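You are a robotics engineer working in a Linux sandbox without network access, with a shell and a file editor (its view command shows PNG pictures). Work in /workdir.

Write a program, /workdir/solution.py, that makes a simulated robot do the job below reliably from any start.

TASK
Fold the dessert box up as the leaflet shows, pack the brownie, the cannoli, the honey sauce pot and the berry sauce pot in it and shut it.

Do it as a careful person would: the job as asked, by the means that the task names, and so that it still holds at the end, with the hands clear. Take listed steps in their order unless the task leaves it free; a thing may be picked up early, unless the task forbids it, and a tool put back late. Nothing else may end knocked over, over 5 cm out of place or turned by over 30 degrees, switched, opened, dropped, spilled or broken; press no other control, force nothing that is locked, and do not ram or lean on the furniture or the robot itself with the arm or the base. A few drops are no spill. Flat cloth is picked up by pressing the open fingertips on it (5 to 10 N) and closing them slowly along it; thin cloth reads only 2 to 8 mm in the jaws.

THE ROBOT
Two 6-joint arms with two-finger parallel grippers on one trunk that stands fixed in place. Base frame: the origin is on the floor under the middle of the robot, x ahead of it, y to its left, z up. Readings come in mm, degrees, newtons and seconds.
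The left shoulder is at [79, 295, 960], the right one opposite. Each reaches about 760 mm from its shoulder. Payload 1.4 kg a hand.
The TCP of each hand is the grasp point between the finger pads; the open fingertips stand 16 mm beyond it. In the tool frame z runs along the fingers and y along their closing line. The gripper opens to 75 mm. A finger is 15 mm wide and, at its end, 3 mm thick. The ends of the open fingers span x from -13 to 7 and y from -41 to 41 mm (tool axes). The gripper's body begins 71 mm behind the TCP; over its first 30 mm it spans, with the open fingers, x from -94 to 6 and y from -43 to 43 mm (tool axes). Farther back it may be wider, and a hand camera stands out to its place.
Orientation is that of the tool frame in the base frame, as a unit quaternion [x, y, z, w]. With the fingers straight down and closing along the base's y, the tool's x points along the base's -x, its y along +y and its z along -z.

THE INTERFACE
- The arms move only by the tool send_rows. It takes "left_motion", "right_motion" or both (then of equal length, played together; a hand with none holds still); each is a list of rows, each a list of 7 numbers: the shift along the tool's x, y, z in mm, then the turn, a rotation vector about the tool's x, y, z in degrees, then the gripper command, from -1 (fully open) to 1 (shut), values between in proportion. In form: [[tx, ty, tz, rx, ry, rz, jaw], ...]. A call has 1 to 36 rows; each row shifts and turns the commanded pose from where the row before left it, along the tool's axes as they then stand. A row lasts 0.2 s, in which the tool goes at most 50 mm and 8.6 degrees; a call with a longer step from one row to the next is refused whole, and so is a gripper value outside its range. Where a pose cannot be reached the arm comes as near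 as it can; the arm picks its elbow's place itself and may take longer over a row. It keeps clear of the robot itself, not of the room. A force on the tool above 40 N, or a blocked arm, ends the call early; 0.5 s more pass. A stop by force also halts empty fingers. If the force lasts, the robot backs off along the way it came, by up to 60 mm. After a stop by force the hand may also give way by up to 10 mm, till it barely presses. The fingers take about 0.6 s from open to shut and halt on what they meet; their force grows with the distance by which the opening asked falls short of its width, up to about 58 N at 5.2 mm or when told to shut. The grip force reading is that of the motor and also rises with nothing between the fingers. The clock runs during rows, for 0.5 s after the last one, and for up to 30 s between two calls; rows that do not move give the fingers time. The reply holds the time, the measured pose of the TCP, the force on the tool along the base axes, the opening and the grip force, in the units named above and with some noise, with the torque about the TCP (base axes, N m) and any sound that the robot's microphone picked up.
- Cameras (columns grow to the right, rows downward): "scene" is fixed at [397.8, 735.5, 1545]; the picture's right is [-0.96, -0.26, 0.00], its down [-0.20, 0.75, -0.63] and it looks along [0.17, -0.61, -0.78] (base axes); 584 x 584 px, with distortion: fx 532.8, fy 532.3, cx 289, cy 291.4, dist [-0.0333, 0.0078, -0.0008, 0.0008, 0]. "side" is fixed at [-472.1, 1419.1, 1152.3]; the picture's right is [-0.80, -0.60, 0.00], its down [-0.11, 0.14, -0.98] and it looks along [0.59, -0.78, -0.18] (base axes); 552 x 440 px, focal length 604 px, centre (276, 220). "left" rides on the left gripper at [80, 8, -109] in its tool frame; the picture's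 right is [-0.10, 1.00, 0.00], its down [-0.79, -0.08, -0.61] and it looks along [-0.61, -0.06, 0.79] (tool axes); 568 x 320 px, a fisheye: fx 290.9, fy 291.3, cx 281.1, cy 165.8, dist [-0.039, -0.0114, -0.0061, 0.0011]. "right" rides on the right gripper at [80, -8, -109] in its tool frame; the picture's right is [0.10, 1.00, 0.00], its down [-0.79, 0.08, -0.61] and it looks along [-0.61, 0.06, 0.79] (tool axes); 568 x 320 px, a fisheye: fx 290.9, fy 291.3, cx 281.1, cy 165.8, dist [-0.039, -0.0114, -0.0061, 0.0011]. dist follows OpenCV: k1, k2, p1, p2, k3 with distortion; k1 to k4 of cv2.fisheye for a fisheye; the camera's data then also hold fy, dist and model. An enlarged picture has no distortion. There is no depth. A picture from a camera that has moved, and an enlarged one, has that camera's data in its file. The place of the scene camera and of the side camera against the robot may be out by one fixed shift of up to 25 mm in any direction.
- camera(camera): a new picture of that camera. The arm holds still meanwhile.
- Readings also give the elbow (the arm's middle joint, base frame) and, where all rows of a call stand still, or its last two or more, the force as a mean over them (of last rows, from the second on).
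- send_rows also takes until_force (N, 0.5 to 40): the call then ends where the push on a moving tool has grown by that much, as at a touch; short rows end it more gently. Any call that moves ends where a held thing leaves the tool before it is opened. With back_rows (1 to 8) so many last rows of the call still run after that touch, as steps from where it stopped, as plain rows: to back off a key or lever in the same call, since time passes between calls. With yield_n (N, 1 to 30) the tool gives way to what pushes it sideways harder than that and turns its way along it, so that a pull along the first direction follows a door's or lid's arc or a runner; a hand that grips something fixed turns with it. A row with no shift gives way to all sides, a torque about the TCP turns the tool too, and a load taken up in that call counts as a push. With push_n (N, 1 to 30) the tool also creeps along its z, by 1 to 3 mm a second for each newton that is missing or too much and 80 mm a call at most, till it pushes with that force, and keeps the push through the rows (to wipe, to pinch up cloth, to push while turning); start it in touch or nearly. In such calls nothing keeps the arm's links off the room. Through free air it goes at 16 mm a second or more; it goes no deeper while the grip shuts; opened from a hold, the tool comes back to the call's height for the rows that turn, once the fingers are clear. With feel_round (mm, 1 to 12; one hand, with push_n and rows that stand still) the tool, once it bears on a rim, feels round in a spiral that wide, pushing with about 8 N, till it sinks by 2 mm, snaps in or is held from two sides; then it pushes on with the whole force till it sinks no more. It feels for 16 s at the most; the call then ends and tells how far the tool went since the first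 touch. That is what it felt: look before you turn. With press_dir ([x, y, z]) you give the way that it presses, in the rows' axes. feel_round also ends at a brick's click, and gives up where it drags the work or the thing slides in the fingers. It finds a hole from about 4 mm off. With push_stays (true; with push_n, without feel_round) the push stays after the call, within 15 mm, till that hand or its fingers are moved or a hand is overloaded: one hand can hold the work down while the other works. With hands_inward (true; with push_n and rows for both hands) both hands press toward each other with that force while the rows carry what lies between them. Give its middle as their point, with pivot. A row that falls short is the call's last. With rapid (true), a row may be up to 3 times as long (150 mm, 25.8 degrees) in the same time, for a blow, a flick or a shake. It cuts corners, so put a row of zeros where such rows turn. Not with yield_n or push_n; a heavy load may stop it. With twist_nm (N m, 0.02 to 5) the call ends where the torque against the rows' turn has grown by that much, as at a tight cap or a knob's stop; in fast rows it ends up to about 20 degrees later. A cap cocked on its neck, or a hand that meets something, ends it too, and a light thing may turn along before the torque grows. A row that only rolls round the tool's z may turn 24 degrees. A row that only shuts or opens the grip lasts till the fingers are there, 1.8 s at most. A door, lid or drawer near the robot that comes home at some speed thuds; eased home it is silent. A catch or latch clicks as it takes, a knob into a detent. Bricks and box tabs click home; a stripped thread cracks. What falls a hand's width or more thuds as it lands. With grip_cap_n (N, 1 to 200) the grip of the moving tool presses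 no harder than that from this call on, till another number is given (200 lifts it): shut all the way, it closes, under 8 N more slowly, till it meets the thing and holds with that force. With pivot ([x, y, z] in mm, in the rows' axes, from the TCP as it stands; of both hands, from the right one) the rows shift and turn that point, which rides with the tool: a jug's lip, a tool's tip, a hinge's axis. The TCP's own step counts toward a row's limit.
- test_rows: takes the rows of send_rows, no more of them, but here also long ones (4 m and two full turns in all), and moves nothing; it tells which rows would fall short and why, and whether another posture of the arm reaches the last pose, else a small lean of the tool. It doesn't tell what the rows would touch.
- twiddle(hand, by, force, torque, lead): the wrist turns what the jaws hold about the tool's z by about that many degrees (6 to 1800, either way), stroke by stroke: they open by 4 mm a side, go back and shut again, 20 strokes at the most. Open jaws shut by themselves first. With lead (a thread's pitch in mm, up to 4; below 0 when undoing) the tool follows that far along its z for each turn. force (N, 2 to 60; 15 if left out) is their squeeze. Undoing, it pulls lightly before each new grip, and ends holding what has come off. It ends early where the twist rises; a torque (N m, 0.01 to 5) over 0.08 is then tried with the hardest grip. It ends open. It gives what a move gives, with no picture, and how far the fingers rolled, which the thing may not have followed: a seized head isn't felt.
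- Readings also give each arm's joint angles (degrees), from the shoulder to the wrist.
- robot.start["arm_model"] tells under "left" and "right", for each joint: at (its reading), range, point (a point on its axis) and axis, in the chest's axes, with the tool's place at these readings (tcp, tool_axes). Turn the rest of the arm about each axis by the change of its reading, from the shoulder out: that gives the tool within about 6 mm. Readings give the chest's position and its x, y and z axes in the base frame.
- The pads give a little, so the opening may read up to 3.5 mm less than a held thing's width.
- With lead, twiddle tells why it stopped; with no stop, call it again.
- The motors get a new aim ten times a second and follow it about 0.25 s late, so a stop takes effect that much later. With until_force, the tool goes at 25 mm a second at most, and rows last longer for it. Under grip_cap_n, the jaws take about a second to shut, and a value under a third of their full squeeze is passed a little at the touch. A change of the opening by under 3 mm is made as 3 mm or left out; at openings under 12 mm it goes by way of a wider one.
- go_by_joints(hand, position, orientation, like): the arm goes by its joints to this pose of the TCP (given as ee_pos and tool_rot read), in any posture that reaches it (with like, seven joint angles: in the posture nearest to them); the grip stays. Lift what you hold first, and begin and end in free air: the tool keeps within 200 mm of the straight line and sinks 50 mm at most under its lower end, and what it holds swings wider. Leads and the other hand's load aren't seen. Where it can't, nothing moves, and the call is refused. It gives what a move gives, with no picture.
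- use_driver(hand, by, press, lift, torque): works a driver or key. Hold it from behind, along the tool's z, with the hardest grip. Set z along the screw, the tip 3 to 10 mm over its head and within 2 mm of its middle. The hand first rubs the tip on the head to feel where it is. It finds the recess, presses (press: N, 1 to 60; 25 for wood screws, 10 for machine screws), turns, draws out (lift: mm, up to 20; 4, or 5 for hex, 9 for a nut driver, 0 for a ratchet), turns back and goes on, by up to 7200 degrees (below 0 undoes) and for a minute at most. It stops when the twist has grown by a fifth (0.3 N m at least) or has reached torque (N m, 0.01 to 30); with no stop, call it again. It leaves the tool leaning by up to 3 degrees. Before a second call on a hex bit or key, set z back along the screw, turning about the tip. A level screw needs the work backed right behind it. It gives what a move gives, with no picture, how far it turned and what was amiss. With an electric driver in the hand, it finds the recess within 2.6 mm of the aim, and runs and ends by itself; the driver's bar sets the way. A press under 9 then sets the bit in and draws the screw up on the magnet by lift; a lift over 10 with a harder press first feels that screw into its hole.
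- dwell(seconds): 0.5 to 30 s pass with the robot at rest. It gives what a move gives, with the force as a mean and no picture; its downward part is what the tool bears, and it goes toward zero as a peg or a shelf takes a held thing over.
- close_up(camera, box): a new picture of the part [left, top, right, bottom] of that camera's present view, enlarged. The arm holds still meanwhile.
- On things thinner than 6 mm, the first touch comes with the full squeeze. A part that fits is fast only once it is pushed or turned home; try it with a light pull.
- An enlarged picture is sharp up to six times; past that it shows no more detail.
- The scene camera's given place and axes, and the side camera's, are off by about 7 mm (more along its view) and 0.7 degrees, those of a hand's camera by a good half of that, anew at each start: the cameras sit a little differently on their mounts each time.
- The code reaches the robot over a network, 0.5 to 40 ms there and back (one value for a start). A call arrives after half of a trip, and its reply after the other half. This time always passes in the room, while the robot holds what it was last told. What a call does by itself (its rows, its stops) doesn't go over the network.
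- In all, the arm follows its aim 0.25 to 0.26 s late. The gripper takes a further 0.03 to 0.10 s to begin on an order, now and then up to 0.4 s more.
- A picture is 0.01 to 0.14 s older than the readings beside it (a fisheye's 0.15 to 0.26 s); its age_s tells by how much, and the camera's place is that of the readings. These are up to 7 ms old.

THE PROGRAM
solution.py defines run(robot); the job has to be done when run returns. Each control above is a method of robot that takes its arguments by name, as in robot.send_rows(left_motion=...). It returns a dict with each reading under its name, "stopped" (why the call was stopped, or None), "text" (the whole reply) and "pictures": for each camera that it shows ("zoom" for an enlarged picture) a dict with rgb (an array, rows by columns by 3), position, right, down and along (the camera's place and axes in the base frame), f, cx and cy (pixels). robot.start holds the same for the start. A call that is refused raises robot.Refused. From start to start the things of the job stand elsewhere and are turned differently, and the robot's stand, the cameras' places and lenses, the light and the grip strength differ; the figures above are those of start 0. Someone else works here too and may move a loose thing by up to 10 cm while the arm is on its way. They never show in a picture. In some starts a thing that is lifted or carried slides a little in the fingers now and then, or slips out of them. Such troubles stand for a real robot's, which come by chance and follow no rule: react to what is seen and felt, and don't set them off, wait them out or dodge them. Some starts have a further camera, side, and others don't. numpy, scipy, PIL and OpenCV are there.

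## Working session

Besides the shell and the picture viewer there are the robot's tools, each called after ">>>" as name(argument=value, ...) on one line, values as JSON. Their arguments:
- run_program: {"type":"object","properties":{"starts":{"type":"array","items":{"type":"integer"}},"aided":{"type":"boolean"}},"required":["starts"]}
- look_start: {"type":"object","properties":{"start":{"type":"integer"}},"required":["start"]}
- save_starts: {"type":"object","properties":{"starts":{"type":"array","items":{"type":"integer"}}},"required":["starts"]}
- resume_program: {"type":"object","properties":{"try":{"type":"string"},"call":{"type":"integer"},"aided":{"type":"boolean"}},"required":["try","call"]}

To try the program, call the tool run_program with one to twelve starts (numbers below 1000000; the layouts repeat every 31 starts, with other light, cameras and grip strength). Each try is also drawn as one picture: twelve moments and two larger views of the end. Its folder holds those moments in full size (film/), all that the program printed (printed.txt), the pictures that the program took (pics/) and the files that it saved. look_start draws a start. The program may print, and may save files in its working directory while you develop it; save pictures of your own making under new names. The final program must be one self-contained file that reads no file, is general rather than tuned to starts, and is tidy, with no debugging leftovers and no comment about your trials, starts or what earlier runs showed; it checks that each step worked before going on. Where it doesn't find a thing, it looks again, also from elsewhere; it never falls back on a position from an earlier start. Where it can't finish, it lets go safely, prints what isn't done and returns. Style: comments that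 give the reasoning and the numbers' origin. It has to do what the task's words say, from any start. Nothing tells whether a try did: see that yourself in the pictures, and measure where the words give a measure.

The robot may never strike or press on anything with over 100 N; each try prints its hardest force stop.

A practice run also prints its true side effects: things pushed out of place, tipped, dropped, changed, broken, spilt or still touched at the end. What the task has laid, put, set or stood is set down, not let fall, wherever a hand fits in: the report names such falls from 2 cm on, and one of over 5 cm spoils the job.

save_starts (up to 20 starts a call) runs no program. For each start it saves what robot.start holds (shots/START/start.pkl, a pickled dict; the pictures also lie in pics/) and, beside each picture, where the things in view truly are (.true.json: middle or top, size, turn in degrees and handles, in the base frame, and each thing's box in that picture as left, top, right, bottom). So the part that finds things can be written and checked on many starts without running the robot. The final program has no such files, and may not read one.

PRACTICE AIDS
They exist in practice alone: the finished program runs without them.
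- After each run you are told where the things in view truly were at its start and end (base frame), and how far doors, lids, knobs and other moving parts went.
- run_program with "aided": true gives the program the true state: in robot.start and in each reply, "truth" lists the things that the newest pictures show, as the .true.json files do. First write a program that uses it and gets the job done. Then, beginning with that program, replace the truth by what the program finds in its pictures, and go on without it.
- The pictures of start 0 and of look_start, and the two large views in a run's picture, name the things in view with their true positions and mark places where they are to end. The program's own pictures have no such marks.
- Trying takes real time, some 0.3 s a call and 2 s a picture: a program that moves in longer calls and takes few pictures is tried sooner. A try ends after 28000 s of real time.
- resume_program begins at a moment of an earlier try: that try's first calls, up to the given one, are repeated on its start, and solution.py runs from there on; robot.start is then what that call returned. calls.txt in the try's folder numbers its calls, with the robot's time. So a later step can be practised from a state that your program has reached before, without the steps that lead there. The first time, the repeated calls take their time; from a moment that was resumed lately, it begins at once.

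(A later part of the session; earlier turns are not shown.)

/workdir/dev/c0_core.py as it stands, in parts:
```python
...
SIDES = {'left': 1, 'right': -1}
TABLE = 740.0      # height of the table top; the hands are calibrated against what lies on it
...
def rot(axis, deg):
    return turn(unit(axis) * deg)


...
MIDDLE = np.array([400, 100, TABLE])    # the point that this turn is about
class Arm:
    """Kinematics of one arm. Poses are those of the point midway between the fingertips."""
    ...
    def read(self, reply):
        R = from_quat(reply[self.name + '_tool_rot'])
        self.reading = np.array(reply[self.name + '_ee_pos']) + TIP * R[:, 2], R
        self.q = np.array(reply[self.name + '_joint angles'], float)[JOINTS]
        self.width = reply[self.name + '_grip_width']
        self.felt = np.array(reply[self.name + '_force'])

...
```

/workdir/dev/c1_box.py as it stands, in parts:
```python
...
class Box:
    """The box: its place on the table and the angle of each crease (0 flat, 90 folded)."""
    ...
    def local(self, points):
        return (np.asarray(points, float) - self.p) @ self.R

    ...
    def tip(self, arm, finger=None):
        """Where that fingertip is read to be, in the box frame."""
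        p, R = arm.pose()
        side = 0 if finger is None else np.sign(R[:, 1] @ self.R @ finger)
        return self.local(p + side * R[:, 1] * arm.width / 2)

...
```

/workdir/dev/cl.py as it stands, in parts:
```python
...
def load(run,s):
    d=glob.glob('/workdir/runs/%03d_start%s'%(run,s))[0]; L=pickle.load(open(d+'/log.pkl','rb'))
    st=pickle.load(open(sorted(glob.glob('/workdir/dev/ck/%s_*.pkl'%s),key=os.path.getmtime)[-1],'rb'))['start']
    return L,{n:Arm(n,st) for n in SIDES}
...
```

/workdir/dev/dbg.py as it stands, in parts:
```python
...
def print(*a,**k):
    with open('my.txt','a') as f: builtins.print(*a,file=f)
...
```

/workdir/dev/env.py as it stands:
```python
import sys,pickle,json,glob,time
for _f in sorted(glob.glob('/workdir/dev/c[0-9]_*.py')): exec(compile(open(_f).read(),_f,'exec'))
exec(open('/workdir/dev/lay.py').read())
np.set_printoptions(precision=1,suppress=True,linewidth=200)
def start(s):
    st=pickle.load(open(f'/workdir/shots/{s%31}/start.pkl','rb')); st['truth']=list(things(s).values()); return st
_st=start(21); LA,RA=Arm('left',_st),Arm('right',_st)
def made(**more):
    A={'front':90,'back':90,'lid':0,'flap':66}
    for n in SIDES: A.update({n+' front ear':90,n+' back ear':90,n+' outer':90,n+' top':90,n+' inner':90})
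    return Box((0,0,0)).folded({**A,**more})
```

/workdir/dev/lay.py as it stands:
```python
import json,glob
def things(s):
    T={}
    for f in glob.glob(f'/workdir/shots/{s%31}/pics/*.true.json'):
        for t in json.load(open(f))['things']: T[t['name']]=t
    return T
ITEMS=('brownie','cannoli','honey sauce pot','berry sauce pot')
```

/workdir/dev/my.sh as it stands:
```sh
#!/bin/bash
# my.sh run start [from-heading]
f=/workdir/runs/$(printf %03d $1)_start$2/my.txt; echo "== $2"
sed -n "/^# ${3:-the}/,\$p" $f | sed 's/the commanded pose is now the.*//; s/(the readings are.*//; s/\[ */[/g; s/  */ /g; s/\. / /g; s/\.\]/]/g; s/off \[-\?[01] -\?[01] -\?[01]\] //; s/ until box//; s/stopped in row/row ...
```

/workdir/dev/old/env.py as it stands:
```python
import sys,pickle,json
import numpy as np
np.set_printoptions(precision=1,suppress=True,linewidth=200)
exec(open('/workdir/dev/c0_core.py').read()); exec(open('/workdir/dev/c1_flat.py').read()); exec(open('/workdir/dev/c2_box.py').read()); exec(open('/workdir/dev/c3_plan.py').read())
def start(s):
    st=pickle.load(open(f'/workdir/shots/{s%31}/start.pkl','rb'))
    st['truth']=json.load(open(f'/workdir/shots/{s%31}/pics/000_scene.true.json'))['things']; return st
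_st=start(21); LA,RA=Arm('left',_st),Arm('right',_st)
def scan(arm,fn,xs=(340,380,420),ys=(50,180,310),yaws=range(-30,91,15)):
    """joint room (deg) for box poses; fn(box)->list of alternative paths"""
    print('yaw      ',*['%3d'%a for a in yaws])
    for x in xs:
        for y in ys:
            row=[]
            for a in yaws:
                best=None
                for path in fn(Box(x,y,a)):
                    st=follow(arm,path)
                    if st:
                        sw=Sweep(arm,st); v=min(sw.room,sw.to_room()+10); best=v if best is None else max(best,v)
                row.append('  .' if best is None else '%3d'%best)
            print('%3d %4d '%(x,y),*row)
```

```bash
cd /workdir && python3 dev/lg.py 73 63 476 490 r -x; echo; python3 dev/lg.py 73 85 470 483 r -x; echo; for s in 65 74 76 81 88; do W=120 dev/my.sh 73 $s "the left wing"; done
```

```text
478 830 travel:1134 R(96,-193,143) e(2,-2,2)/0 f(0,0,0) F(-7,1,2) w50 
479 831 fold_wing:2230 R(107,-139,121) e(-1,-3,0)/0 f(0,0,0) F(0,-1,3) w50 
480 832 fold_wing:2231 R(106,-136,117) e(-1,0,-3)/0 f(0,0,0) F(-2,-1,2) w50 
481 833 fold_wing:2231 R(107,-136,114) e(-1,0,-6)/0 f(0,0,0) F(8,-2,-2) w50 
482 834 fold_wing:2231 R(110,-136,121) e(2,0,1)/0 f(0,0,0) F(-2,2,-2) w50 
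483 835 fold_wing:2232 R(46,-136,116) e(0,1,-4)/1 f(-2,1,0) F(9,-3,-2) w50 box(389,104,16) t2 rw=32
484 837 fold_wing:2232 R(11,-121,107) e(-15,7,-11)/4 f(-3,2,0) F(8,-2,-3) w50 box(389,104,16) rw=27
485 838 fold_wing:2232 R(25,-82,139) e(4,13,17)/4 f(1,4,2) F(-8,1,1) w54  rw=24
486 839 fold_wing:2232 R(51,-80,122) e(10,-8,4)/2 f(2,-1,0) F(-8,-1,0) w32 
487 841 fold_wing:2233 R(69,-80,122) e(6,-9,11)/1 f(0,0,0) F(-8,-3,5) w2  rw=5 lid=1
488 842 fold_wing:2234 R(69,-80,123) e(8,-9,12)/1 f(0,0,0) F(7,-5,4) w2 
489 848 fold_wing:2235 R(68,-80,124) e(7,-9,12)/1 f(0,0,0) F(7,-6,3) w2 
490 850 fold_wing:2236 R(26,-147,113) e(2,0,2)/0 f(0,0,0) F(-8,4,1) w70  rw=14

471 803 travel:1134 R(91,-190,134) e(-3,-1,-3)/0 f(0,0,0) F(-8,1,1) w50 box(426,81,5)
472 805 fold_wing:2230 R(106,-136,115) e(-3,-2,-2)/0 f(0,0,0) F(-7,-1,2) w50 
473 806 fold_wing:2231 R(111,-135,118) e(2,-1,1)/0 f(0,0,0) F(-9,0,1) w50 
474 808 fold_wing:2232 R(42,-134,111) e(-3,-1,-12)/2 f(-2,1,0) F(10,-1,-3) w49  rw=36
475 809 fold_wing:2232 R(9,-116,114) e(-16,10,-6)/4 f(-3,2,1) F(7,-1,-4) w50  rw=24
476 810 fold_wing:2232 R(27,-81,142) e(5,10,18)/5 f(1,3,2) F(-8,0,1) w54 
477 812 fold_wing:2232 R(53,-76,121) e(11,-8,2)/2 f(2,-1,0) F(-9,-4,2) w32 box(426,81,4) rw=22 lid=-6
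478 813 fold_wing:2233 R(66,-80,121) e(5,-11,9)/2 f(0,0,0) F(-8,-3,7) w3 box(428,83,5) rw=7 lid=1
479 814 fold_wing:2234 R(66,-79,123) e(13,-11,12)/2 f(-2,0,0) F(11,-4,4) w3 box(429,83,4)
480 821 fold_wing:2235 R(65,-79,123) e(13,-11,12)/2 f(-2,0,0) F(10,-4,4) w3 
481 823 fold_wing:2236 R(15,-147,109) e(-1,-1,-2)/0 f(0,0,0) F(-9,2,1) w70 box(430,84,5) rw=16

== 65
# the left wing
 83 arrange (405,74,13) off(0,3,0) 
 84 attempt (395,73,19) off(-10,-1,6) lw=30 call 605 t975
 85 attempt (401,71,15) off(6,-2,-3) lw=18 h1 call 623 t1003
 site (425,90,10) 13/78 n3
 86 arrange (431,90,10) off(7,1,1) 
 87 attempt (433,89,10) off(1,-1,-1) lw=99 call 641 t1036
# the right wing
 88 release (435,90,10) off(2,1,0) 
 90 arrange (437,90,10) off(4,0,1) tuck=68 
 91 attempt (438,91,11) off(1,1,1) rw=13 call 671 t1082
 92 attempt (439,93,12) off(1,2,1) rw=17 call 685 t1106
 site (435,110,-20) 19/117 n1
 93 arrange (442,107,-20) off(7,-2,0) tuck=76 
 !! 697 fold_wing the left forearm leant on something, up to 5 N
 !! 698 fold_wing the left forearm leant on something, up to 7 N
 94 attempt (443,112,-18) off(2,5,1) rw=3 call 704 t1140
 site (420,90,-26) 17/94 n1
 95 arrange (426,90,-25) off(7,1,1) 
 !! 717 fold_wing the left forearm leant on something, up to 22 N row 3 (left hand): the arm was blocked; 
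 96 attempt (433,101,-22) off(7,11,3) rw=100 call 724 t1176
# lowering the lid
 97 release (434,101,-22) off(1,0,0) 
 99 attempt (434,101,-22) off(0,0,0) lid=16 call 741 t1206
 101 attempt (434,101,-22) off(0,0,0) lid=16 call 751 t1222
 site (435,130,-14) 12/134 n1
 103 release (448,130,-15) off(14,0,-1) 
 105 attempt (450,129,-15) off(1,0,0) lid=36 call 775 t1262
# shutting the lid
 107 attempt (442,133,-20) off(-8,4,-5) lid=59 tuck=61 lw=103 call 799 t1300
 109 attempt (430,141,-23) off(-12,8,-2) lid=92 tuck=85 lw=87[102] rw=92[102] h1 lead3 call 828 t1342
DONE
== 74
# the left wing
 48 arrange (426,91,2) off(1,5,-1) 
 49 attempt (419,90,6) off(-8,-2,4) lw=39 h1 call 471 t840
 50 attempt (422,89,4) off(3,0,-2) lw=6 h1 call 488 t869
 site (410,90,16) 18/71 n2
 51 arrange (411,92,15) off(1,2,0) 
 52 attempt (407,83,19) off(-4,-9,4) lw=34 call 507 t904
 site (425,50,10) 13/93 n3
 53 arrange (425,54,10) off(0,5,0) 
 54 attempt (426,48,9) off(1,-6,-1) lw=104 call 525 t938
# the right wing
 55 release (427,48,9) off(1,0,0) 
 57 arrange (426,49,9) off(-1,1,0) 
 58 attempt (426,49,9) off(0,0,0) rw=101 h1 call 557 t988
# lowering the lid
 site (435,110,-20) 12/91 n2
 59 release (435,108,-18) off(1,-2,1) 
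 61 attempt (436,108,-18) off(0,0,0) lid=14 call 573 t1019
 63 attempt (436,108,-18) off(1,0,0) lid=16 call 584 t1037
 site (405,110,-20) 12/61 n1
 65 release (423,106,-18) off(18,-3,2) 
 67 attempt (427,105,-17) off(5,-1,1) lid=35 call 608 t1076
# shutting the lid
 69 attempt (414,114,-21) off(-14,8,-4) lid=91 tuck=105[88] lw=74[102?] rw=102 h2 lead3 call 644 t1130
DONE
== 76
# the left wing
 54 arrange (434,80,3) off(0,2,0) 
 55 attempt (423,83,9) off(-11,3,6) lw=17 h2 lead4 call 505 t863
 56 attempt (425,83,8) off(2,0,-1) lw=101 h1 call 523 t894
# the right wing
 57 release (428,84,9) off(2,1,1) 
 59 arrange (428,83,9) off(3,0,1) 
 60 attempt (425,83,7) off(-4,0,-2) rw=101 h1 call 557 t945
# lowering the lid
 site (435,110,-20) 12/47 n2
 61 release (431,109,-20) off(-4,-1,-1) 
 63 attempt (423,112,-19) off(-8,3,1) lid=47 call 574 t977
# shutting the lid
 65 attempt (413,117,-23) off(-10,5,-4) lid=92 tuck=85 lw=75[102] rw=92[102] call 598 t1016
DONE
== 81
# the left wing
 50 arrange (420,77,5) off(0,1,0) 
 51 attempt (420,76,5) off(-1,-1,1) lw=100 h1 call 464 t782
# the right wing
 52 release (425,76,7) off(6,0,1) 
 54 arrange (422,77,5) off(2,0,0) rI=180[189] 
 !! 487 fold_wing the left forearm leant on something, up to 5 N
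 !! 488 fold_wing the left forearm leant on something, up to 10 N
 !! 489 fold_wing the left forearm leant on something, up to 9 N
 !! 490 fold_wing the left forearm leant on something, up to 8 N
 55 attempt (425,78,5) off(3,1,0) rw=16 h1 call 497 t833
 !! 506 fold_wing the left forearm leant on something, up to 9 N
 !! 507 fold_wing the left forearm leant on something, up to 9 N
 !! 508 fold_wing the left forearm leant on something, up to 8 N
 56 attempt (425,80,5) off(0,2,0) rw=102 h1 call 515 t862
# lowering the lid
 site (435,110,-20) 12/143 n2
 57 release (432,114,-19) off(-3,4,0) 
 59 attempt (423,118,-18) off(-8,4,1) lid=47 call 532 t895
# shutting the lid
 61 attempt (412,123,-19) off(-11,5,-1) lid=91 tuck=95[88?] rw=76[102] h2 call 564 t944
DONE
== 88
# the left wing
 50 arrange (384,174,32) off(-3,4,0) 
 51 attempt (379,172,35) off(-4,-1,3) lw=100 h1 call 470 t838
# the right wing
 site (435,130,-14) 20/22 n3
 52 release (382,176,36) off(3,3,1) 
 54 release (439,133,-12) off(5,4,2) 
 56 arrange (447,132,-9) off(12,2,5) 
 57 attempt (443,131,-11) off(-3,-1,-2) rw=100 call 513 t903
# lowering the lid
 site (435,190,-20) 12/75 n44
 58 release (439,173,-24) off(5,-17,-4) 
 60 attempt (441,174,-23) off(2,1,0) lid=34 call 529 t943
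# shutting the lid
 62 attempt (426,181,-31) off(-15,7,-8) lid=91 tuck=86 lw=109[102] call 552 t980
DONE
```

```bash
cd /workdir && cat > dev/wings.py <<'E'
"""wings.py run: each wing fold, the far fingertip in the true box frame"""
exec(open('/workdir/dev/env.py').read())
I=lambda v:'('+','.join('%d'%round(x) for x in v)+')'
for d in sorted(glob.glob('/workdir/runs/0%s_start*'%sys.argv[1])):
    no=d.split('start')[-1]; L=pickle.load(open(d+'/log.pkl','rb')); fs=glob.glob('/workdir/dev/ck/%s_*.pkl'%no)
    if not fs: continue
    st=pickle.load(open(fs[0],'rb'))['start']; A={n:Arm(n,st) for n in SIDES}; T=L[-1]['T']; runs=[]; cur=None
    for e in L:
        if e['where'][0][0]!='fold_wing': cur=None; continue
        if cur is None: cur=[]; runs.append(cur)
        cur.append(e)
    for r in runs[:int(sys.argv[2])]:
        n='left' if r[0]['arms']['left'][2]==50 else 'right'; arm=A[n]; lines=sorted({e['where'][0][1] for e in r}); out=[]; b0=None; lid=None
        for e in [[e for e in r if e['where'][0][1]<=lines[0]+1][-1]]+[e for e in r if e['where'][0][1] in (lines[0]+2,lines[0]+3)]:
            t=e['box']; box=Box((*(rot(Z,T[2])@(np.array([*t[:2],TABLE])-MIDDLE)+MIDDLE)[:2]+T[:2],t[3]+T[2])); b0=b0 or box
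            arm.goal,arm.force,arm.gap,arm.errors=e['arms'][n]; arm.read(e['r']); tip=box.tip(arm,X)*[1,arm.side,1]; mv=b0.local(box([64,arm.side*92,0]))-[64,arm.side*92,0]
            out.append('%s%s w%.0f%s'%(I(tip),'m'+I(mv[:2]*[1,arm.side])if np.abs(mv).max()>2 else '',e['angles'][n+' wing'],' L%.0f'%e['angles']['lid'] if e['angles']['lid']!=lid else '')); lid=e['angles']['lid']
        print(no,n[0],'OK ' if r[-1]['angles'][n+' wing']>90 else 'BAD',*out)
E
python3 dev/wings.py 73 4
```

```text
63 l OK  (162,146,111) w0 L-11 (102,144,120)m(-4,1) w16 (81,137,118)m(-4,1) w39 (94,92,134)m(-3,-1) w83 L1 (76,74,121)m(2,-6) w125 L-9 (65,73,120)m(3,-7) w172 L-2
63 r BAD (158,148,121) w1 L-3 (94,148,117) w32 (59,133,103) w27 (79,80,142) w24 L-3 (82,80,123) w24 L-2 (71,80,122) w5 L1
63 r BAD (160,149,117) w14 L2 (92,148,113) w38 (63,135,108) w21 (83,82,144) w21 L-3 (86,79,120) w21 L-2 (71,78,120) w5 L2
63 r BAD (165,136,114) w14 L2 (88,133,115) w21 (73,123,119) w21 (94,90,140) w21 L-8 (96,74,124) w21 (79,73,123) w4 L2
65 l BAD (165,144,110) w0 L-11 (105,141,118)m(-6,2) w19 (89,136,116)m(-7,2) w38 (105,81,143)m(-6,2) w28 L11 (96,66,126)m(-6,2) w28 L6 (79,66,109)m(-6,2) w28 L2
65 l BAD (151,135,122) w28 L2 (83,133,118) w39 (61,121,111) w27 (82,86,135) w27 L1 (79,77,119)m(4,-2) w24 L-1 (64,77,118)m(9,-5) w8 L2
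65 l OK  (152,147,120) w18 L-1 (84,145,114) w38 (65,134,113) w60 (78,84,132) w104 L-1 (78,76,121)m(2,-2) w132 L-5 (66,73,114)m(2,-2) w172 L1
65 r BAD (154,147,118) w1 L0 (90,148,111) w34 (56,128,105) w24 (79,80,142) w24 L-1 (85,78,124) w17 L-1 (66,78,120)m(3,-2) w5 L2
74 l BAD (167,146,108) w1 L-14 (102,146,116) w18 (88,138,116)m(-5,1) w38 (105,91,143)m(-6,2) w75 L3 (94,67,128)m(0,-3) w37 L9 (75,66,116)m(0,-3) w37 L2
74 l BAD (151,147,124) w37 L2 (78,145,111) w45 (57,135,106) w37 (83,81,137) w36 L1 (78,76,120) w24 L-3 (65,77,118)m(5,-1) w6 L2
74 l BAD (157,144,118) w5 L-1 (90,142,116) w31 (73,133,113)m(-3,0) w50 (95,95,130)m(-3,0) w73 L7 (91,91,116)m(-1,-9) w34 L7 (69,81,103)m(-1,-9) w33 L2
74 l OK  (150,143,122) w33 L2 (81,143,112) w40 (67,132,111) w58 (88,92,127)m(-1,-3) w87 (72,79,118)m(4,-7) w115 L-4 (65,80,117)m(3,-10) w172 L1
76 l BAD (165,145,110) w0 L-13 (103,143,115)m(-5,0) w16 (91,137,116)m(-8,3) w30 (104,78,145)m(-7,1) w17 L12 (96,63,127)m(-7,1) w17 L8 (79,65,111)m(-7,1) w19 L4
76 l OK  (147,148,122) w16 L2 (84,147,114) w33 (65,137,112) w54 (71,85,126) w101 L0 (71,75,120)m(3,-1) w126 L-5 (62,76,118)m(3,-2) w172 L1
76 r OK  (156,146,119) w0 L-2 (99,141,108)m(-7,4) w27 (80,132,110)m(-8,5) w53 (84,78,137)m(-8,4) w111 L-1 (82,65,130)m(-7,4) w139 L-6 (69,61,119)m(-7,4) w172 L0
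81 l OK  (167,146,108) w1 L-17 (104,150,113)m(-4,0) w22 (83,136,114)m(-4,0) w52 (93,77,148)m(-4,0) w113 L-14 (98,70,128)m(-4,0) w137 L-17 (71,66,122)m(-3,0) w172 L-3
81 r BAD (159,150,113) w0 L-10 (93,148,113) w32 (65,127,112)m(-2,2) w25 (84,81,142)m(-2,2) w25 L-8 (90,76,124)m(-2,2) w20 (68,76,121) w5 L1
81 r OK  (164,146,114) w15 L1 (91,144,114) w36 (74,136,115) w56 (84,82,137) w105 L-8 (89,80,122) w121 L-13 (68,80,123)m(3,-4) w172 L2
85 l OK  (167,146,110) w0 L-14 (100,149,113) w20 (85,138,117)m(-4,-1) w43 (87,80,141)m(-2,-2) w109 L-9 (91,75,124) w138 L-12 (71,75,123)m(2,-5) w172 L-1
85 r BAD (159,148,118) w1 L-8 (89,148,109) w36 (57,128,111) w24 (81,80,146) w24 L-7 (85,77,122) w22 L-6 (68,81,121)m(2,-2) w7 L1
85 r BAD (162,148,116) w16 L1 (88,146,110) w39 (71,135,114) w63 (80,77,145) w29 L-6 (87,77,125) w22 L-7 (67,79,122)m(4,-3) w7 L1
85 r BAD (160,136,113) w17 L1 (83,135,112) w25 (68,120,121) w25 (94,88,143) w25 L-8 (93,72,133) w32 L-11 (72,76,132)m(5,-4) w6 L1
88 l OK  (163,147,113) w-0 L-11 (106,148,123)m(-3,1) w13 (84,138,118)m(-7,4) w38 (88,84,131)m(-7,4) w102 L-4 (85,66,121)m(-7,4) w151 L-8 (68,65,112)m(-6,3) w172 L-2
88 r OK  (155,136,119) w0 L-2 (101,135,115)m(-2,2) w17 (70,122,111)m(-3,2) w54 (76,81,132)m(-3,3) w107 L-1 (86,69,127)m(-3,3) w139 L-6 (70,66,124)m(-3,3) w172 L2
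```

```bash
cd /workdir && sed -i 's/box.tip(arm,X)/box.tip(arm,-X)/' dev/wings.py && python3 dev/wings.py 73 4 | sed 's/ L-\?[0-9]*$//' | cut -c1-170
```

```text
63 l OK  (113,133,112) w0 L-11 (54,132,120)m(-4,1) w16 (33,125,119)m(-4,1) w39 (40,93,132)m(-3,-1) w83 L1 (44,74,121)m(2,-6) w125 L-9 (60,73,120)m(3,-7) w172
63 r BAD (110,136,121) w1 L-3 (46,136,116) w32 (11,121,107) w27 (25,82,139) w24 L-3 (51,80,122) w24 L-2 (69,80,122) w5
63 r BAD (112,137,117) w14 L2 (43,135,114) w38 (15,123,111) w21 (29,84,140) w21 L-3 (54,79,118) w21 L-2 (69,78,120) w5
63 r BAD (115,136,114) w14 L2 (38,134,117) w21 (23,124,120) w21 (40,88,137) w21 L-8 (65,73,123) w21 (76,73,123) w4
65 l BAD (117,131,110) w0 L-11 (56,129,119)m(-6,2) w19 (40,124,117)m(-7,2) w38 (52,84,138)m(-6,2) w28 L11 (64,67,125)m(-6,2) w28 L6 (79,66,109)m(-6,2) w28
65 l BAD (101,134,122) w28 L2 (33,132,119) w39 (11,121,113) w27 (28,86,131) w27 L1 (47,74,117)m(4,-2) w24 L-1 (61,77,118)m(9,-5) w8
65 l OK  (103,134,120) w18 L-1 (36,132,116) w38 (17,121,114) w60 (25,84,130) w104 L-1 (46,75,120)m(2,-2) w132 L-5 (61,73,114)m(2,-2) w172
65 r BAD (106,134,119) w1 L0 (42,136,112) w34 (8,116,109) w24 (25,82,138) w24 L-1 (52,78,122) w17 L-1 (64,78,120)m(3,-2) w5
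74 l BAD (118,134,108) w1 L-14 (53,134,117) w18 (39,127,116)m(-5,1) w38 (51,93,140)m(-6,2) w75 L3 (62,68,126)m(0,-3) w37 L9 (75,66,116)m(0,-3) w37
74 l BAD (102,135,124) w37 L2 (30,133,113) w45 (8,122,109) w37 (29,83,132) w36 L1 (47,76,119) w24 L-3 (62,77,118)m(5,-1) w6
74 l BAD (109,132,119) w5 L-1 (42,131,118) w31 (24,123,114)m(-3,0) w50 (41,96,126)m(-3,0) w73 L7 (58,91,114)m(-1,-9) w34 L7 (69,81,103)m(-1,-9) w33
74 l OK  (102,131,123) w33 L2 (33,131,115) w40 (18,121,113) w58 (34,93,123)m(-1,-3) w87 (40,79,118)m(4,-7) w115 L-4 (61,80,117)m(3,-10) w172
76 l BAD (116,132,111) w0 L-13 (54,131,116)m(-5,0) w16 (43,125,116)m(-8,3) w30 (51,81,141)m(-7,1) w17 L12 (64,64,126)m(-7,1) w17 L8 (79,65,111)m(-7,1) w19
76 l OK  (99,135,122) w16 L2 (36,134,115) w33 (17,124,112) w54 (17,86,125) w101 L0 (39,74,119)m(3,-1) w126 L-5 (58,75,118)m(3,-2) w172
76 r OK  (108,133,119) w0 L-2 (51,130,110)m(-7,4) w27 (32,121,111)m(-8,5) w53 (30,81,135)m(-8,4) w111 L-1 (50,67,129)m(-7,4) w139 L-6 (63,61,119)m(-7,4) w172
81 l OK  (119,133,108) w1 L-17 (56,138,115)m(-4,0) w22 (34,124,116)m(-4,0) w52 (40,79,147)m(-4,0) w113 L-14 (56,71,127)m(-4,0) w137 L-17 (65,67,122)m(-3,0) w172
81 r BAD (111,137,113) w0 L-10 (46,134,114) w32 (17,116,115)m(-2,2) w25 (31,83,139)m(-2,2) w25 L-8 (58,76,122)m(-2,2) w20 (66,76,121) w5
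81 r OK  (116,134,114) w15 L1 (42,132,115) w36 (26,123,117) w56 (30,84,135) w105 L-8 (56,79,121) w121 L-13 (64,80,123)m(3,-4) w172
85 l OK  (118,133,110) w0 L-14 (52,137,114) w20 (36,126,118)m(-4,-1) w43 (33,81,140)m(-2,-2) w109 L-9 (61,74,123) w138 L-12 (66,74,123)m(2,-5) w172
85 r BAD (111,135,118) w1 L-8 (42,134,111) w36 (9,116,114) w24 (27,81,142) w24 L-7 (53,76,121) w22 L-6 (66,80,121)m(2,-2) w7
85 r BAD (113,134,116) w16 L1 (40,132,112) w39 (23,122,115) w63 (25,79,142) w29 L-6 (55,76,124) w22 L-7 (64,79,122)m(4,-3) w7
85 r BAD (110,135,114) w17 L1 (33,135,115) w25 (19,120,122) w25 (40,85,140) w25 L-8 (61,70,131) w32 L-11 (69,76,132)m(5,-4) w6
88 l OK  (115,134,113) w-0 L-11 (57,135,122)m(-3,1) w13 (35,126,119)m(-7,4) w38 (34,87,131)m(-7,4) w102 L-4 (53,68,121)m(-7,4) w151 L-8 (63,65,112)m(-6,3) w172
88 r OK  (105,136,119) w0 L-2 (51,135,116)m(-2,2) w17 (20,123,113)m(-3,2) w54 (22,83,132)m(-3,3) w107 L-1 (54,68,126)m(-3,3) w139 L-6 (64,66,124)m(-3,3) w172
```

```bash
cd /workdir && cat dev/cl.py | head -30; python3 dev/cl.py 73 85 476 480 l flap,lid,"left wing"; python3 dev/cl.py 73 65 716 718 l flap,lid,"left wing"; python3 dev/lg.py 73 85 474 481 l; python3 dev/lg.py 73 65 713 720 lr | cut -c1-220
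```

```text
"""cl.py run start first last l|r [panels,]: clearance of the arm's balls (as read) from the true box"""
exec(open('/workdir/dev/env.py').read())
def load(run,s):
    d=glob.glob('/workdir/runs/%03d_start%s'%(run,s))[0]; L=pickle.load(open(d+'/log.pkl','rb'))
    st=pickle.load(open(sorted(glob.glob('/workdir/dev/ck/%s_*.pkl'%s),key=os.path.getmtime)[-1],'rb'))['start']
    return L,{n:Arm(n,st) for n in SIDES}
def state(e,A,T):
    t=e['box']; box=Box((*(rot(Z,T[2])@(np.array([*t[:2],TABLE])-MIDDLE)+MIDDLE)[:2]+T[:2],t[3]+T[2])).folded(e['angles'])
    for n,arm in A.items(): arm.goal,arm.force,arm.gap,arm.errors=e['arms'][n]; arm.read(e['r'])
    return box
import os
I=lambda v:'('+','.join('%d'%round(x) for x in v)+')'
if __name__=='__main__' and sys.argv[0].endswith('cl.py'):
    L,A=load(int(sys.argv[1]),sys.argv[2]); arm=A['left' if sys.argv[5]=='l' else 'right']; P=sys.argv[6].split(',') if len(sys.argv)>6 else list(PANELS)
    for e in L:
        if not int(sys.argv[3])<=e['n']<=int(sys.argv[4]): continue
        box=state(e,A,L[-1]['T']); c,r=arm_balls(arm,arm.q,arm.width); p,R=arm.pose(); hb=hand_balls(arm.width,arm.side)
        D=sorted((((box.distance(c,[n])-r)[r>4]).min(),n,np.flatnonzero(r>4)[((box.distance(c,[n])-r)[r>4]).argmin()]) for n in P)[:2]
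        print(e['n'],e['where'][0][0],'z',I(100*R[:,2]@box.R),'x',I(100*R[:,0]@box.R),'room %.0f'%arm.room(arm.q),*['%s %.0f %s@%s'%(n,d,I(hb[i]) if i<len(hb) else 'link%d'%(i-len(hb)),I(box.local(c[i]))) for d,n,i in D])
476 fold_wing z (1,-42,-91) x (2,91,-42) room 54 flap 20 link1@(-27,49,229) left wing 37 (-8,30,-93,15)@(-36,70,122)
477 fold_wing z (2,-42,-91) x (0,91,-42) room 54 flap 19 link1@(-28,48,229) left wing 37 (-8,30,-93,15)@(-37,69,122)
478 fold_wing z (2,-42,-91) x (2,91,-42) room 54 flap 2 link1@(-30,47,230) left wing 29 (-8,30,-93,15)@(-37,69,122)
479 fold_wing z (4,-41,-91) x (1,91,-41) room 54 flap 4 link1@(-32,46,230) left wing 31 (-8,30,-93,15)@(-39,68,123)
480 fold_wing z (3,-41,-91) x (1,91,-41) room 54 flap 5 link1@(-32,46,230) left wing 31 (-8,30,-93,15)@(-39,68,123)
716 fold_wing z (-1,-56,-83) x (2,83,-56) room 17 left wing 28 link1@(-17,110,202) flap 30 link1@(-17,110,202)
717 fold_wing z (0,-57,-82) x (2,82,-57) room 18 flap 2 link1@(-15,110,204) left wing 21 link1@(-15,110,204)
718 fold_wing z (1,-56,-83) x (2,83,-56) room 18 flap 4 link1@(-20,108,204) left wing 22 link1@(-20,108,204)
474 808 fold_wing:2232 L(-62,36,38) e(4,-1,4)/1 f(0,0,-19) F(0,1,15) w2  rw=36
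475 809 fold_wing:2232 L(-62,35,38) e(3,-1,4)/1 f(0,0,-19) F(1,1,14) w2  rw=24
476 810 fold_wing:2232 L(-62,35,38) e(3,-1,4)/1 f(0,0,-19) F(0,1,14) w2 
477 812 fold_wing:2232 L(-62,34,38) e(4,-1,4)/1 f(0,0,-19) F(1,3,15) w2 box(426,81,4) rw=22 lid=-6
478 813 fold_wing:2233 L(-62,35,38) e(6,0,4)/1 f(0,0,-19) F(0,0,14) w2 box(428,83,5) rw=7 lid=1
479 814 fold_wing:2234 L(-63,34,38) e(7,1,3)/2 f(0,0,-19) F(2,2,13) w2 box(429,83,4)
480 821 fold_wing:2235 L(-63,35,38) e(7,1,3)/2 f(0,0,-19) F(1,3,11) w2 
481 823 fold_wing:2236 L(-64,36,38) e(6,2,3)/2 f(0,0,-19) F(-1,2,14) w2 box(430,84,5) rw=16
713 1158 fold_wing:2232 L(-61,36,37) e(6,4,3)/0 f(0,0,-19) F(-2,1,22) w2 R(61,-130,117) e(-5,-1,-3)/1 f(-2,1,0) F(8,2,-2) w50 box(426,92,-25) t1 rw=28
714 1159 fold_wing:2232 L(-61,36,37) e(6,4,3)/0 f(0,0,-19) F(0,2,23) w2 R(40,-120,116) e(-6,0,1)/0 f(-2,3,0) F(6,1,-3) w50  rw=52
715 1161 fold_wing:2232 L(-61,36,37) e(6,4,3)/0 f(0,0,-19) F(-1,2,21) w2 R(51,-88,135) e(5,5,14)/3 f(2,5,0) F(4,0,-3) w54 box(426,92,-25) lid=-1 rw=106
716 1162 fold_wing:2232 L(-63,36,37) e(7,6,2)/1 f(0,0,-19) F(0,0,20) w2 R(73,-81,125) e(22,-6,7)/6 f(3,3,-2) F(-5,-13,7) w32 box(430,94,-24) lid=-11 rw=126
717 1163 fold_wing:2233 L(-60,35,38) e(11,8,4)/2 f(0,0,-19) F(2,2,1) w2 R(65,-84,128) e(9,-5,17)/3 f(0,0,0) F(2,-2,1) w4 box(432,97,-23) lid=3 rw=172
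718 1165 fold_wing:2233 L(-63,35,37) e(7,11,2)/2 f(0,0,-19) F(3,6,16) w2 R(63,-84,127) e(7,-2,15)/2 f(0,0,0) F(-4,-14,8) w4 box(433,100,-23)
719 1166 fold_wing:2234 L(-63,35,37) e(7,11,2)/2 f(0,0,-19) F(3,5,18) w2 R(63,-84,127) e(6,-2,15)/2 f(0,0,0) F(-4,-13,7) w4 
720 1172 fold_wing:2235 L(-63,35,37) e(7,11,3)/3 f(0,0,-19) F(3,4,16) w2 R(64,-84,127) e(7,-2,16)/2 f(0,0,0) F(-5,-13,8) w4 
```

```bash
cd /workdir && cat dev/c3_plan.py
```

```text
# ---------------------------------------------------------------- planning

ARM_GAP = 22    # the robot's own check between the arms is this much wider than my balls at worst
AMPLE = 20      # more clearance than this counts no more
Plan = namedtuple('Plan', 'score option sweep')


class Sweep:
    """All the balls of an arm along its way, given as (joint readings, gap, force) steps."""

    def __init__(self, arm, steps):
        def balls(poses):
            each = [arm_balls(arm, *pose) for pose in poses]
            return np.vstack([b[0] for b in each]), np.concatenate([b[1] for b in each])
        self.arm, self.steps = arm, steps
        real = [step[:2] for step in steps]
        aimed = [(q + arm.lead(q, force), gap) for q, gap, force in steps if force.any()]
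        self.centres, self.radii = balls(real)
        self.claimed = balls(real + aimed) if aimed else (self.centres, self.radii)     # the robot checks the aims
        self.room = min(arm.room(q) for q, _ in real + aimed)

    def to_arm(self, other):
        (a, r), (b, s) = self.claimed, other.claimed
        return (cdist(a, b) - r[:, None] - s).min() - ARM_GAP

    def to_box(self, box, panels=PANELS, thicker=0):
        """Clearance from these panels; balls up to radius `thicker` (the fingers' ends) may touch."""
        use = self.radii > thicker
        return (box.distance(self.centres[use], panels) - self.radii[use]).min()

    def to_room(self, table, above=0):
        """Clearance of the hand's body from the table top, and of all from the things on it and
        from the robot's own shelf (x under 160, z from 800 to 865)."""
        x, _, z = self.centres.T
        shelf = np.hypot(np.maximum(x - 160, 0), np.maximum(np.abs(z - 832) - 33, 0)) - 17
        top = np.where((self.radii > 9) | (above > 0), z - TABLE - above - 5, np.inf)
        things = table.clearance(self.centres) + 5 if table else np.inf
        return (np.minimum(np.minimum(shelf, top), things) - self.radii).min()


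def resting(arm):
    return Sweep(arm, [(arm.goal, arm.gap, arm.force)])


def together(*plans):
    """Several plans of one arm as one."""
    score = min(plan.score for plan in plans)
    if score == -np.inf:
        return Plan(score, None, None)
    steps = [step for plan in plans for step in plan.sweep.steps]
    return Plan(score, [plan.option for plan in plans], Sweep(plans[0].sweep.arm, steps))


def reach(arm, p, R):
    """Joint readings for a pose, or None."""
    away = p - arm.points[0]
    for roll in (50, -50):
        seed = np.array([0, 30, 85, 60, 90, roll], float)
        seed[0] = arm.at[0] + np.sign(arm.axes[0, 2]) * (azimuth(away) - azimuth(arm.points[3] - arm.points[0]))
        q = arm.solve(p, R, seed)
        if q is not None:
            return q


def follow(arm, path, q=None):
    """Steps (joint readings, gap, force) at the poses of a path, or None where one is out of reach."""
    steps = []
    for p, R, gap, force in path:
        q = reach(arm, p, R) if q is None else arm.solve(p, R, q)
        if q is None:
            return None
        steps.append((q, gap, force))
    return steps


def ends(parts):
    return [part[-1] for part in parts]


def drawn_back(step, by):
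    """The same step of a path, farther back along the fingers."""
    p, R, gap, _ = step
    return p - by * R[:, 2], R, gap, NO_FORCE


def crowding(arm, step, distance):
    """How far the hand, at this step of a path, falls short of keeping 12 mm from something."""
    p, R, gap, _ = step
    balls = hand_balls(gap, arm.side)
    return max(0, 12 - (distance(balls[:, :3] @ R.T + p) - balls[:, 3]).min())


def parked(arm):
    """A pose out of the other arm's way and out of the view of the box."""
    return np.array([270, arm.side * 430, TABLE + 200]), rot(Z, arm.side * 20) @ DOWN


class Planner(Rig):
    """Chooses postures, ways through the air and places for the box."""

    def __init__(self, robot):
        super().__init__(robot)
        self.box = self.table = self.grip = None
        # What has failed would fail again in the same way. So these options and places of the box,
        # from the earlier tries at the present step, cost more.
        self.options, self.places = [], []

    def busy(self, arm):
        return arm.force.any() or len(arm.load) or self.grip and self.grip.arm is arm

    def choose(self, arm, options, path, beside=None, boxes=(), panels=PANELS, things=True):
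        """The best of these (price, option) pairs: its path keeps farthest from the joints' limits,
        the room, the other arm (`beside`) and these panels of the boxes. A score of 0 means just clear."""
        best = Plan(-np.inf, None, None)
        options = [(price + 5 * self.options.count(repr(option)), option) for price, option in options]
        for price, option in sorted(options, key=lambda pair: pair[0]):
            if AMPLE - price <= best.score:
                break
            steps = follow(arm, path(option))
            if steps is None:
                continue
            sweep = Sweep(arm, steps)
            score = min(AMPLE, 2 * (sweep.room - 6), sweep.to_room(things and self.table))
            if beside and score - price > best.score:
                score = min(score, sweep.to_arm(beside))
            for box in boxes:
                if score - price > best.score:
                    score = min(score, sweep.to_box(box, panels, 4) + (10 if len(boxes) == 1 else 0))
            if score - price > best.score:
                best = Plan(score - price, option, sweep)
        return best

    def site(self, liked, rate):
        """The best place for the box near the liked one, and the option that `rate` gave there.
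        The box stays where it is if that will do."""
        stride = np.array([15, 20, 6])
        places = np.array([self.box.place] + [liked + stride * v for v in product(range(-4, 7), range(-6, 10), range(-5, 6))])
        price = 0.7 * np.linalg.norm((places - liked) / stride, axis=1)
        price[0] = -8
        for tried in self.places[1:]:
            price += 20 * (np.linalg.norm((places - tried) / stride, axis=1) < 2)
        hope, enough = np.full(len(places), 12.0), 12.0
        best, rated = (-np.inf, None, None), 0
        while rated < 60:
            i = (hope - price).argmax()
            if hope[i] - price[i] <= best[0] + 1:
                break
            score, option = self.table.room_for(self.box.at(places[i])) - 10, None
            steep = 25
            if score - price[i] > best[0] + 1 and score > -12:
                reached, option = rate(self.box.at(places[i]))
                steep = steep if score < reached else 8
                score, rated = min(score, enough, max(reached, -30)), rated + 1
                if reached > -30 and score - price[i] > best[0]:
                    best = score - price[i], places[i], option
            # A place is hardly much better than its neighbour, which spares rating most of them.
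            hope = np.minimum(hope, score + steep * np.linalg.norm((places - places[i]) / stride, axis=1))
            hope[i] = -np.inf
        if best[1] is None:
            raise Failed('no place for the box is in reach')
        return best[1:]

    def route(self, place):
        """The box on its way to a place: straight there, or in a bow that keeps it off the other things."""
        def way(bow):
            return [self.box.at(self.box.place + t * (place - self.box.place) + 4 * t * (1 - t) * bow)
                    for t in np.linspace(0, 1, 9)]

        def merit(bow):
            return min(15, *map(self.table.room_for, way(bow)[1:-1])) - 0.03 * np.linalg.norm(bow)
        bows = [np.array(v) for v in product((0, -25, 25), (0, 30, 60), (0, -10, 10))]
        return way(bows[0] if merit(bows[0]) == 15 else max(bows, key=merit))

    def travel(self, arm, pose, wait=0):
        """Bring a hand through free air to a pose, round the box and the other arm."""
        gap = pose[2] if len(pose) > 2 else arm.gap
        q, idle = reach(arm, *pose[:2]), self.other(arm)
        if q is None:
            raise Failed('the %s arm does not reach %s' % (arm.name, np.round(pose[0])))
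        if not self.busy(idle) and Sweep(arm, [(q, gap, NO_FORCE)]).to_arm(resting(idle)) < 10:
            self.park(idle)
        other = resting(idle)
        if arm.lost:
            self.regain(arm)

        def clearance(q):
            sweep = Sweep(arm, [(q, g, NO_FORCE) for g in {arm.gap, gap}])
            return min(sweep.to_arm(other) + 15, sweep.to_box(self.box), sweep.to_room(self.table, 20) + 15)
        nodes = [arm.goal, q, reach(arm, *parked(arm))]
        for end in nodes[:2]:
            p, R = arm.true(end)[:2]
            home, aside = unit((arm.points[0] - p) * [1, 1, 0]), arm.side * Y
            for shift in (-70 * R[:, 2], 70 * Z, 150 * Z, 100 * Z + 90 * home, 190 * Z + 90 * home,
                          100 * Z + 130 * aside, 130 * aside + 60 * home):
                nodes.append(arm.solve(p + shift, R, end))
        nodes = [n for n in nodes if n is not None]
        slack = [min(25, clearance(n)) for n in nodes[:2]] + [25] * len(nodes)
        length = cdist(*[np.array(nodes) * [8, 7, 5, 3, 3, 2]] * 2)     # roughly mm at the hand
        cost, checked = length + 30, set()
        while True:     # shortest route; its legs are looked at only when they are wanted
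            before = dijkstra(cost, indices=1, return_predecessors=True)[1]
            route = [0]
            while route[-1] != 1:
                route.append(before[route[-1]])
            legs = [leg for leg in zip(route, route[1:]) if leg not in checked]
            if not legs:
                break
            for i, j in legs:
                t = np.linspace(0, 1, int(length[i, j] / 25) + 3)[1:-1]
                wanted = np.minimum(22, np.interp(t, [0, 0.3, 0.7, 1], [slack[i], 22, 22, slack[j]])) - 3
                line = nodes[i] + t[:, None] * (nodes[j] - nodes[i])
                short = max(w - clearance(v) for w, v in zip(wanted, line))
                cost[i, j] = cost[j, i] = length[i, j] + 30 + 100 * max(short, 0)
                checked |= {(i, j), (j, i)}
        self.swing(arm, [nodes[i] for i in route[1:]], gap, wait)

    def park(self, arm):
        if np.linalg.norm(arm.true(arm.goal)[0] - parked(arm)[0]) > 5:
            self.travel(arm, parked(arm))
```

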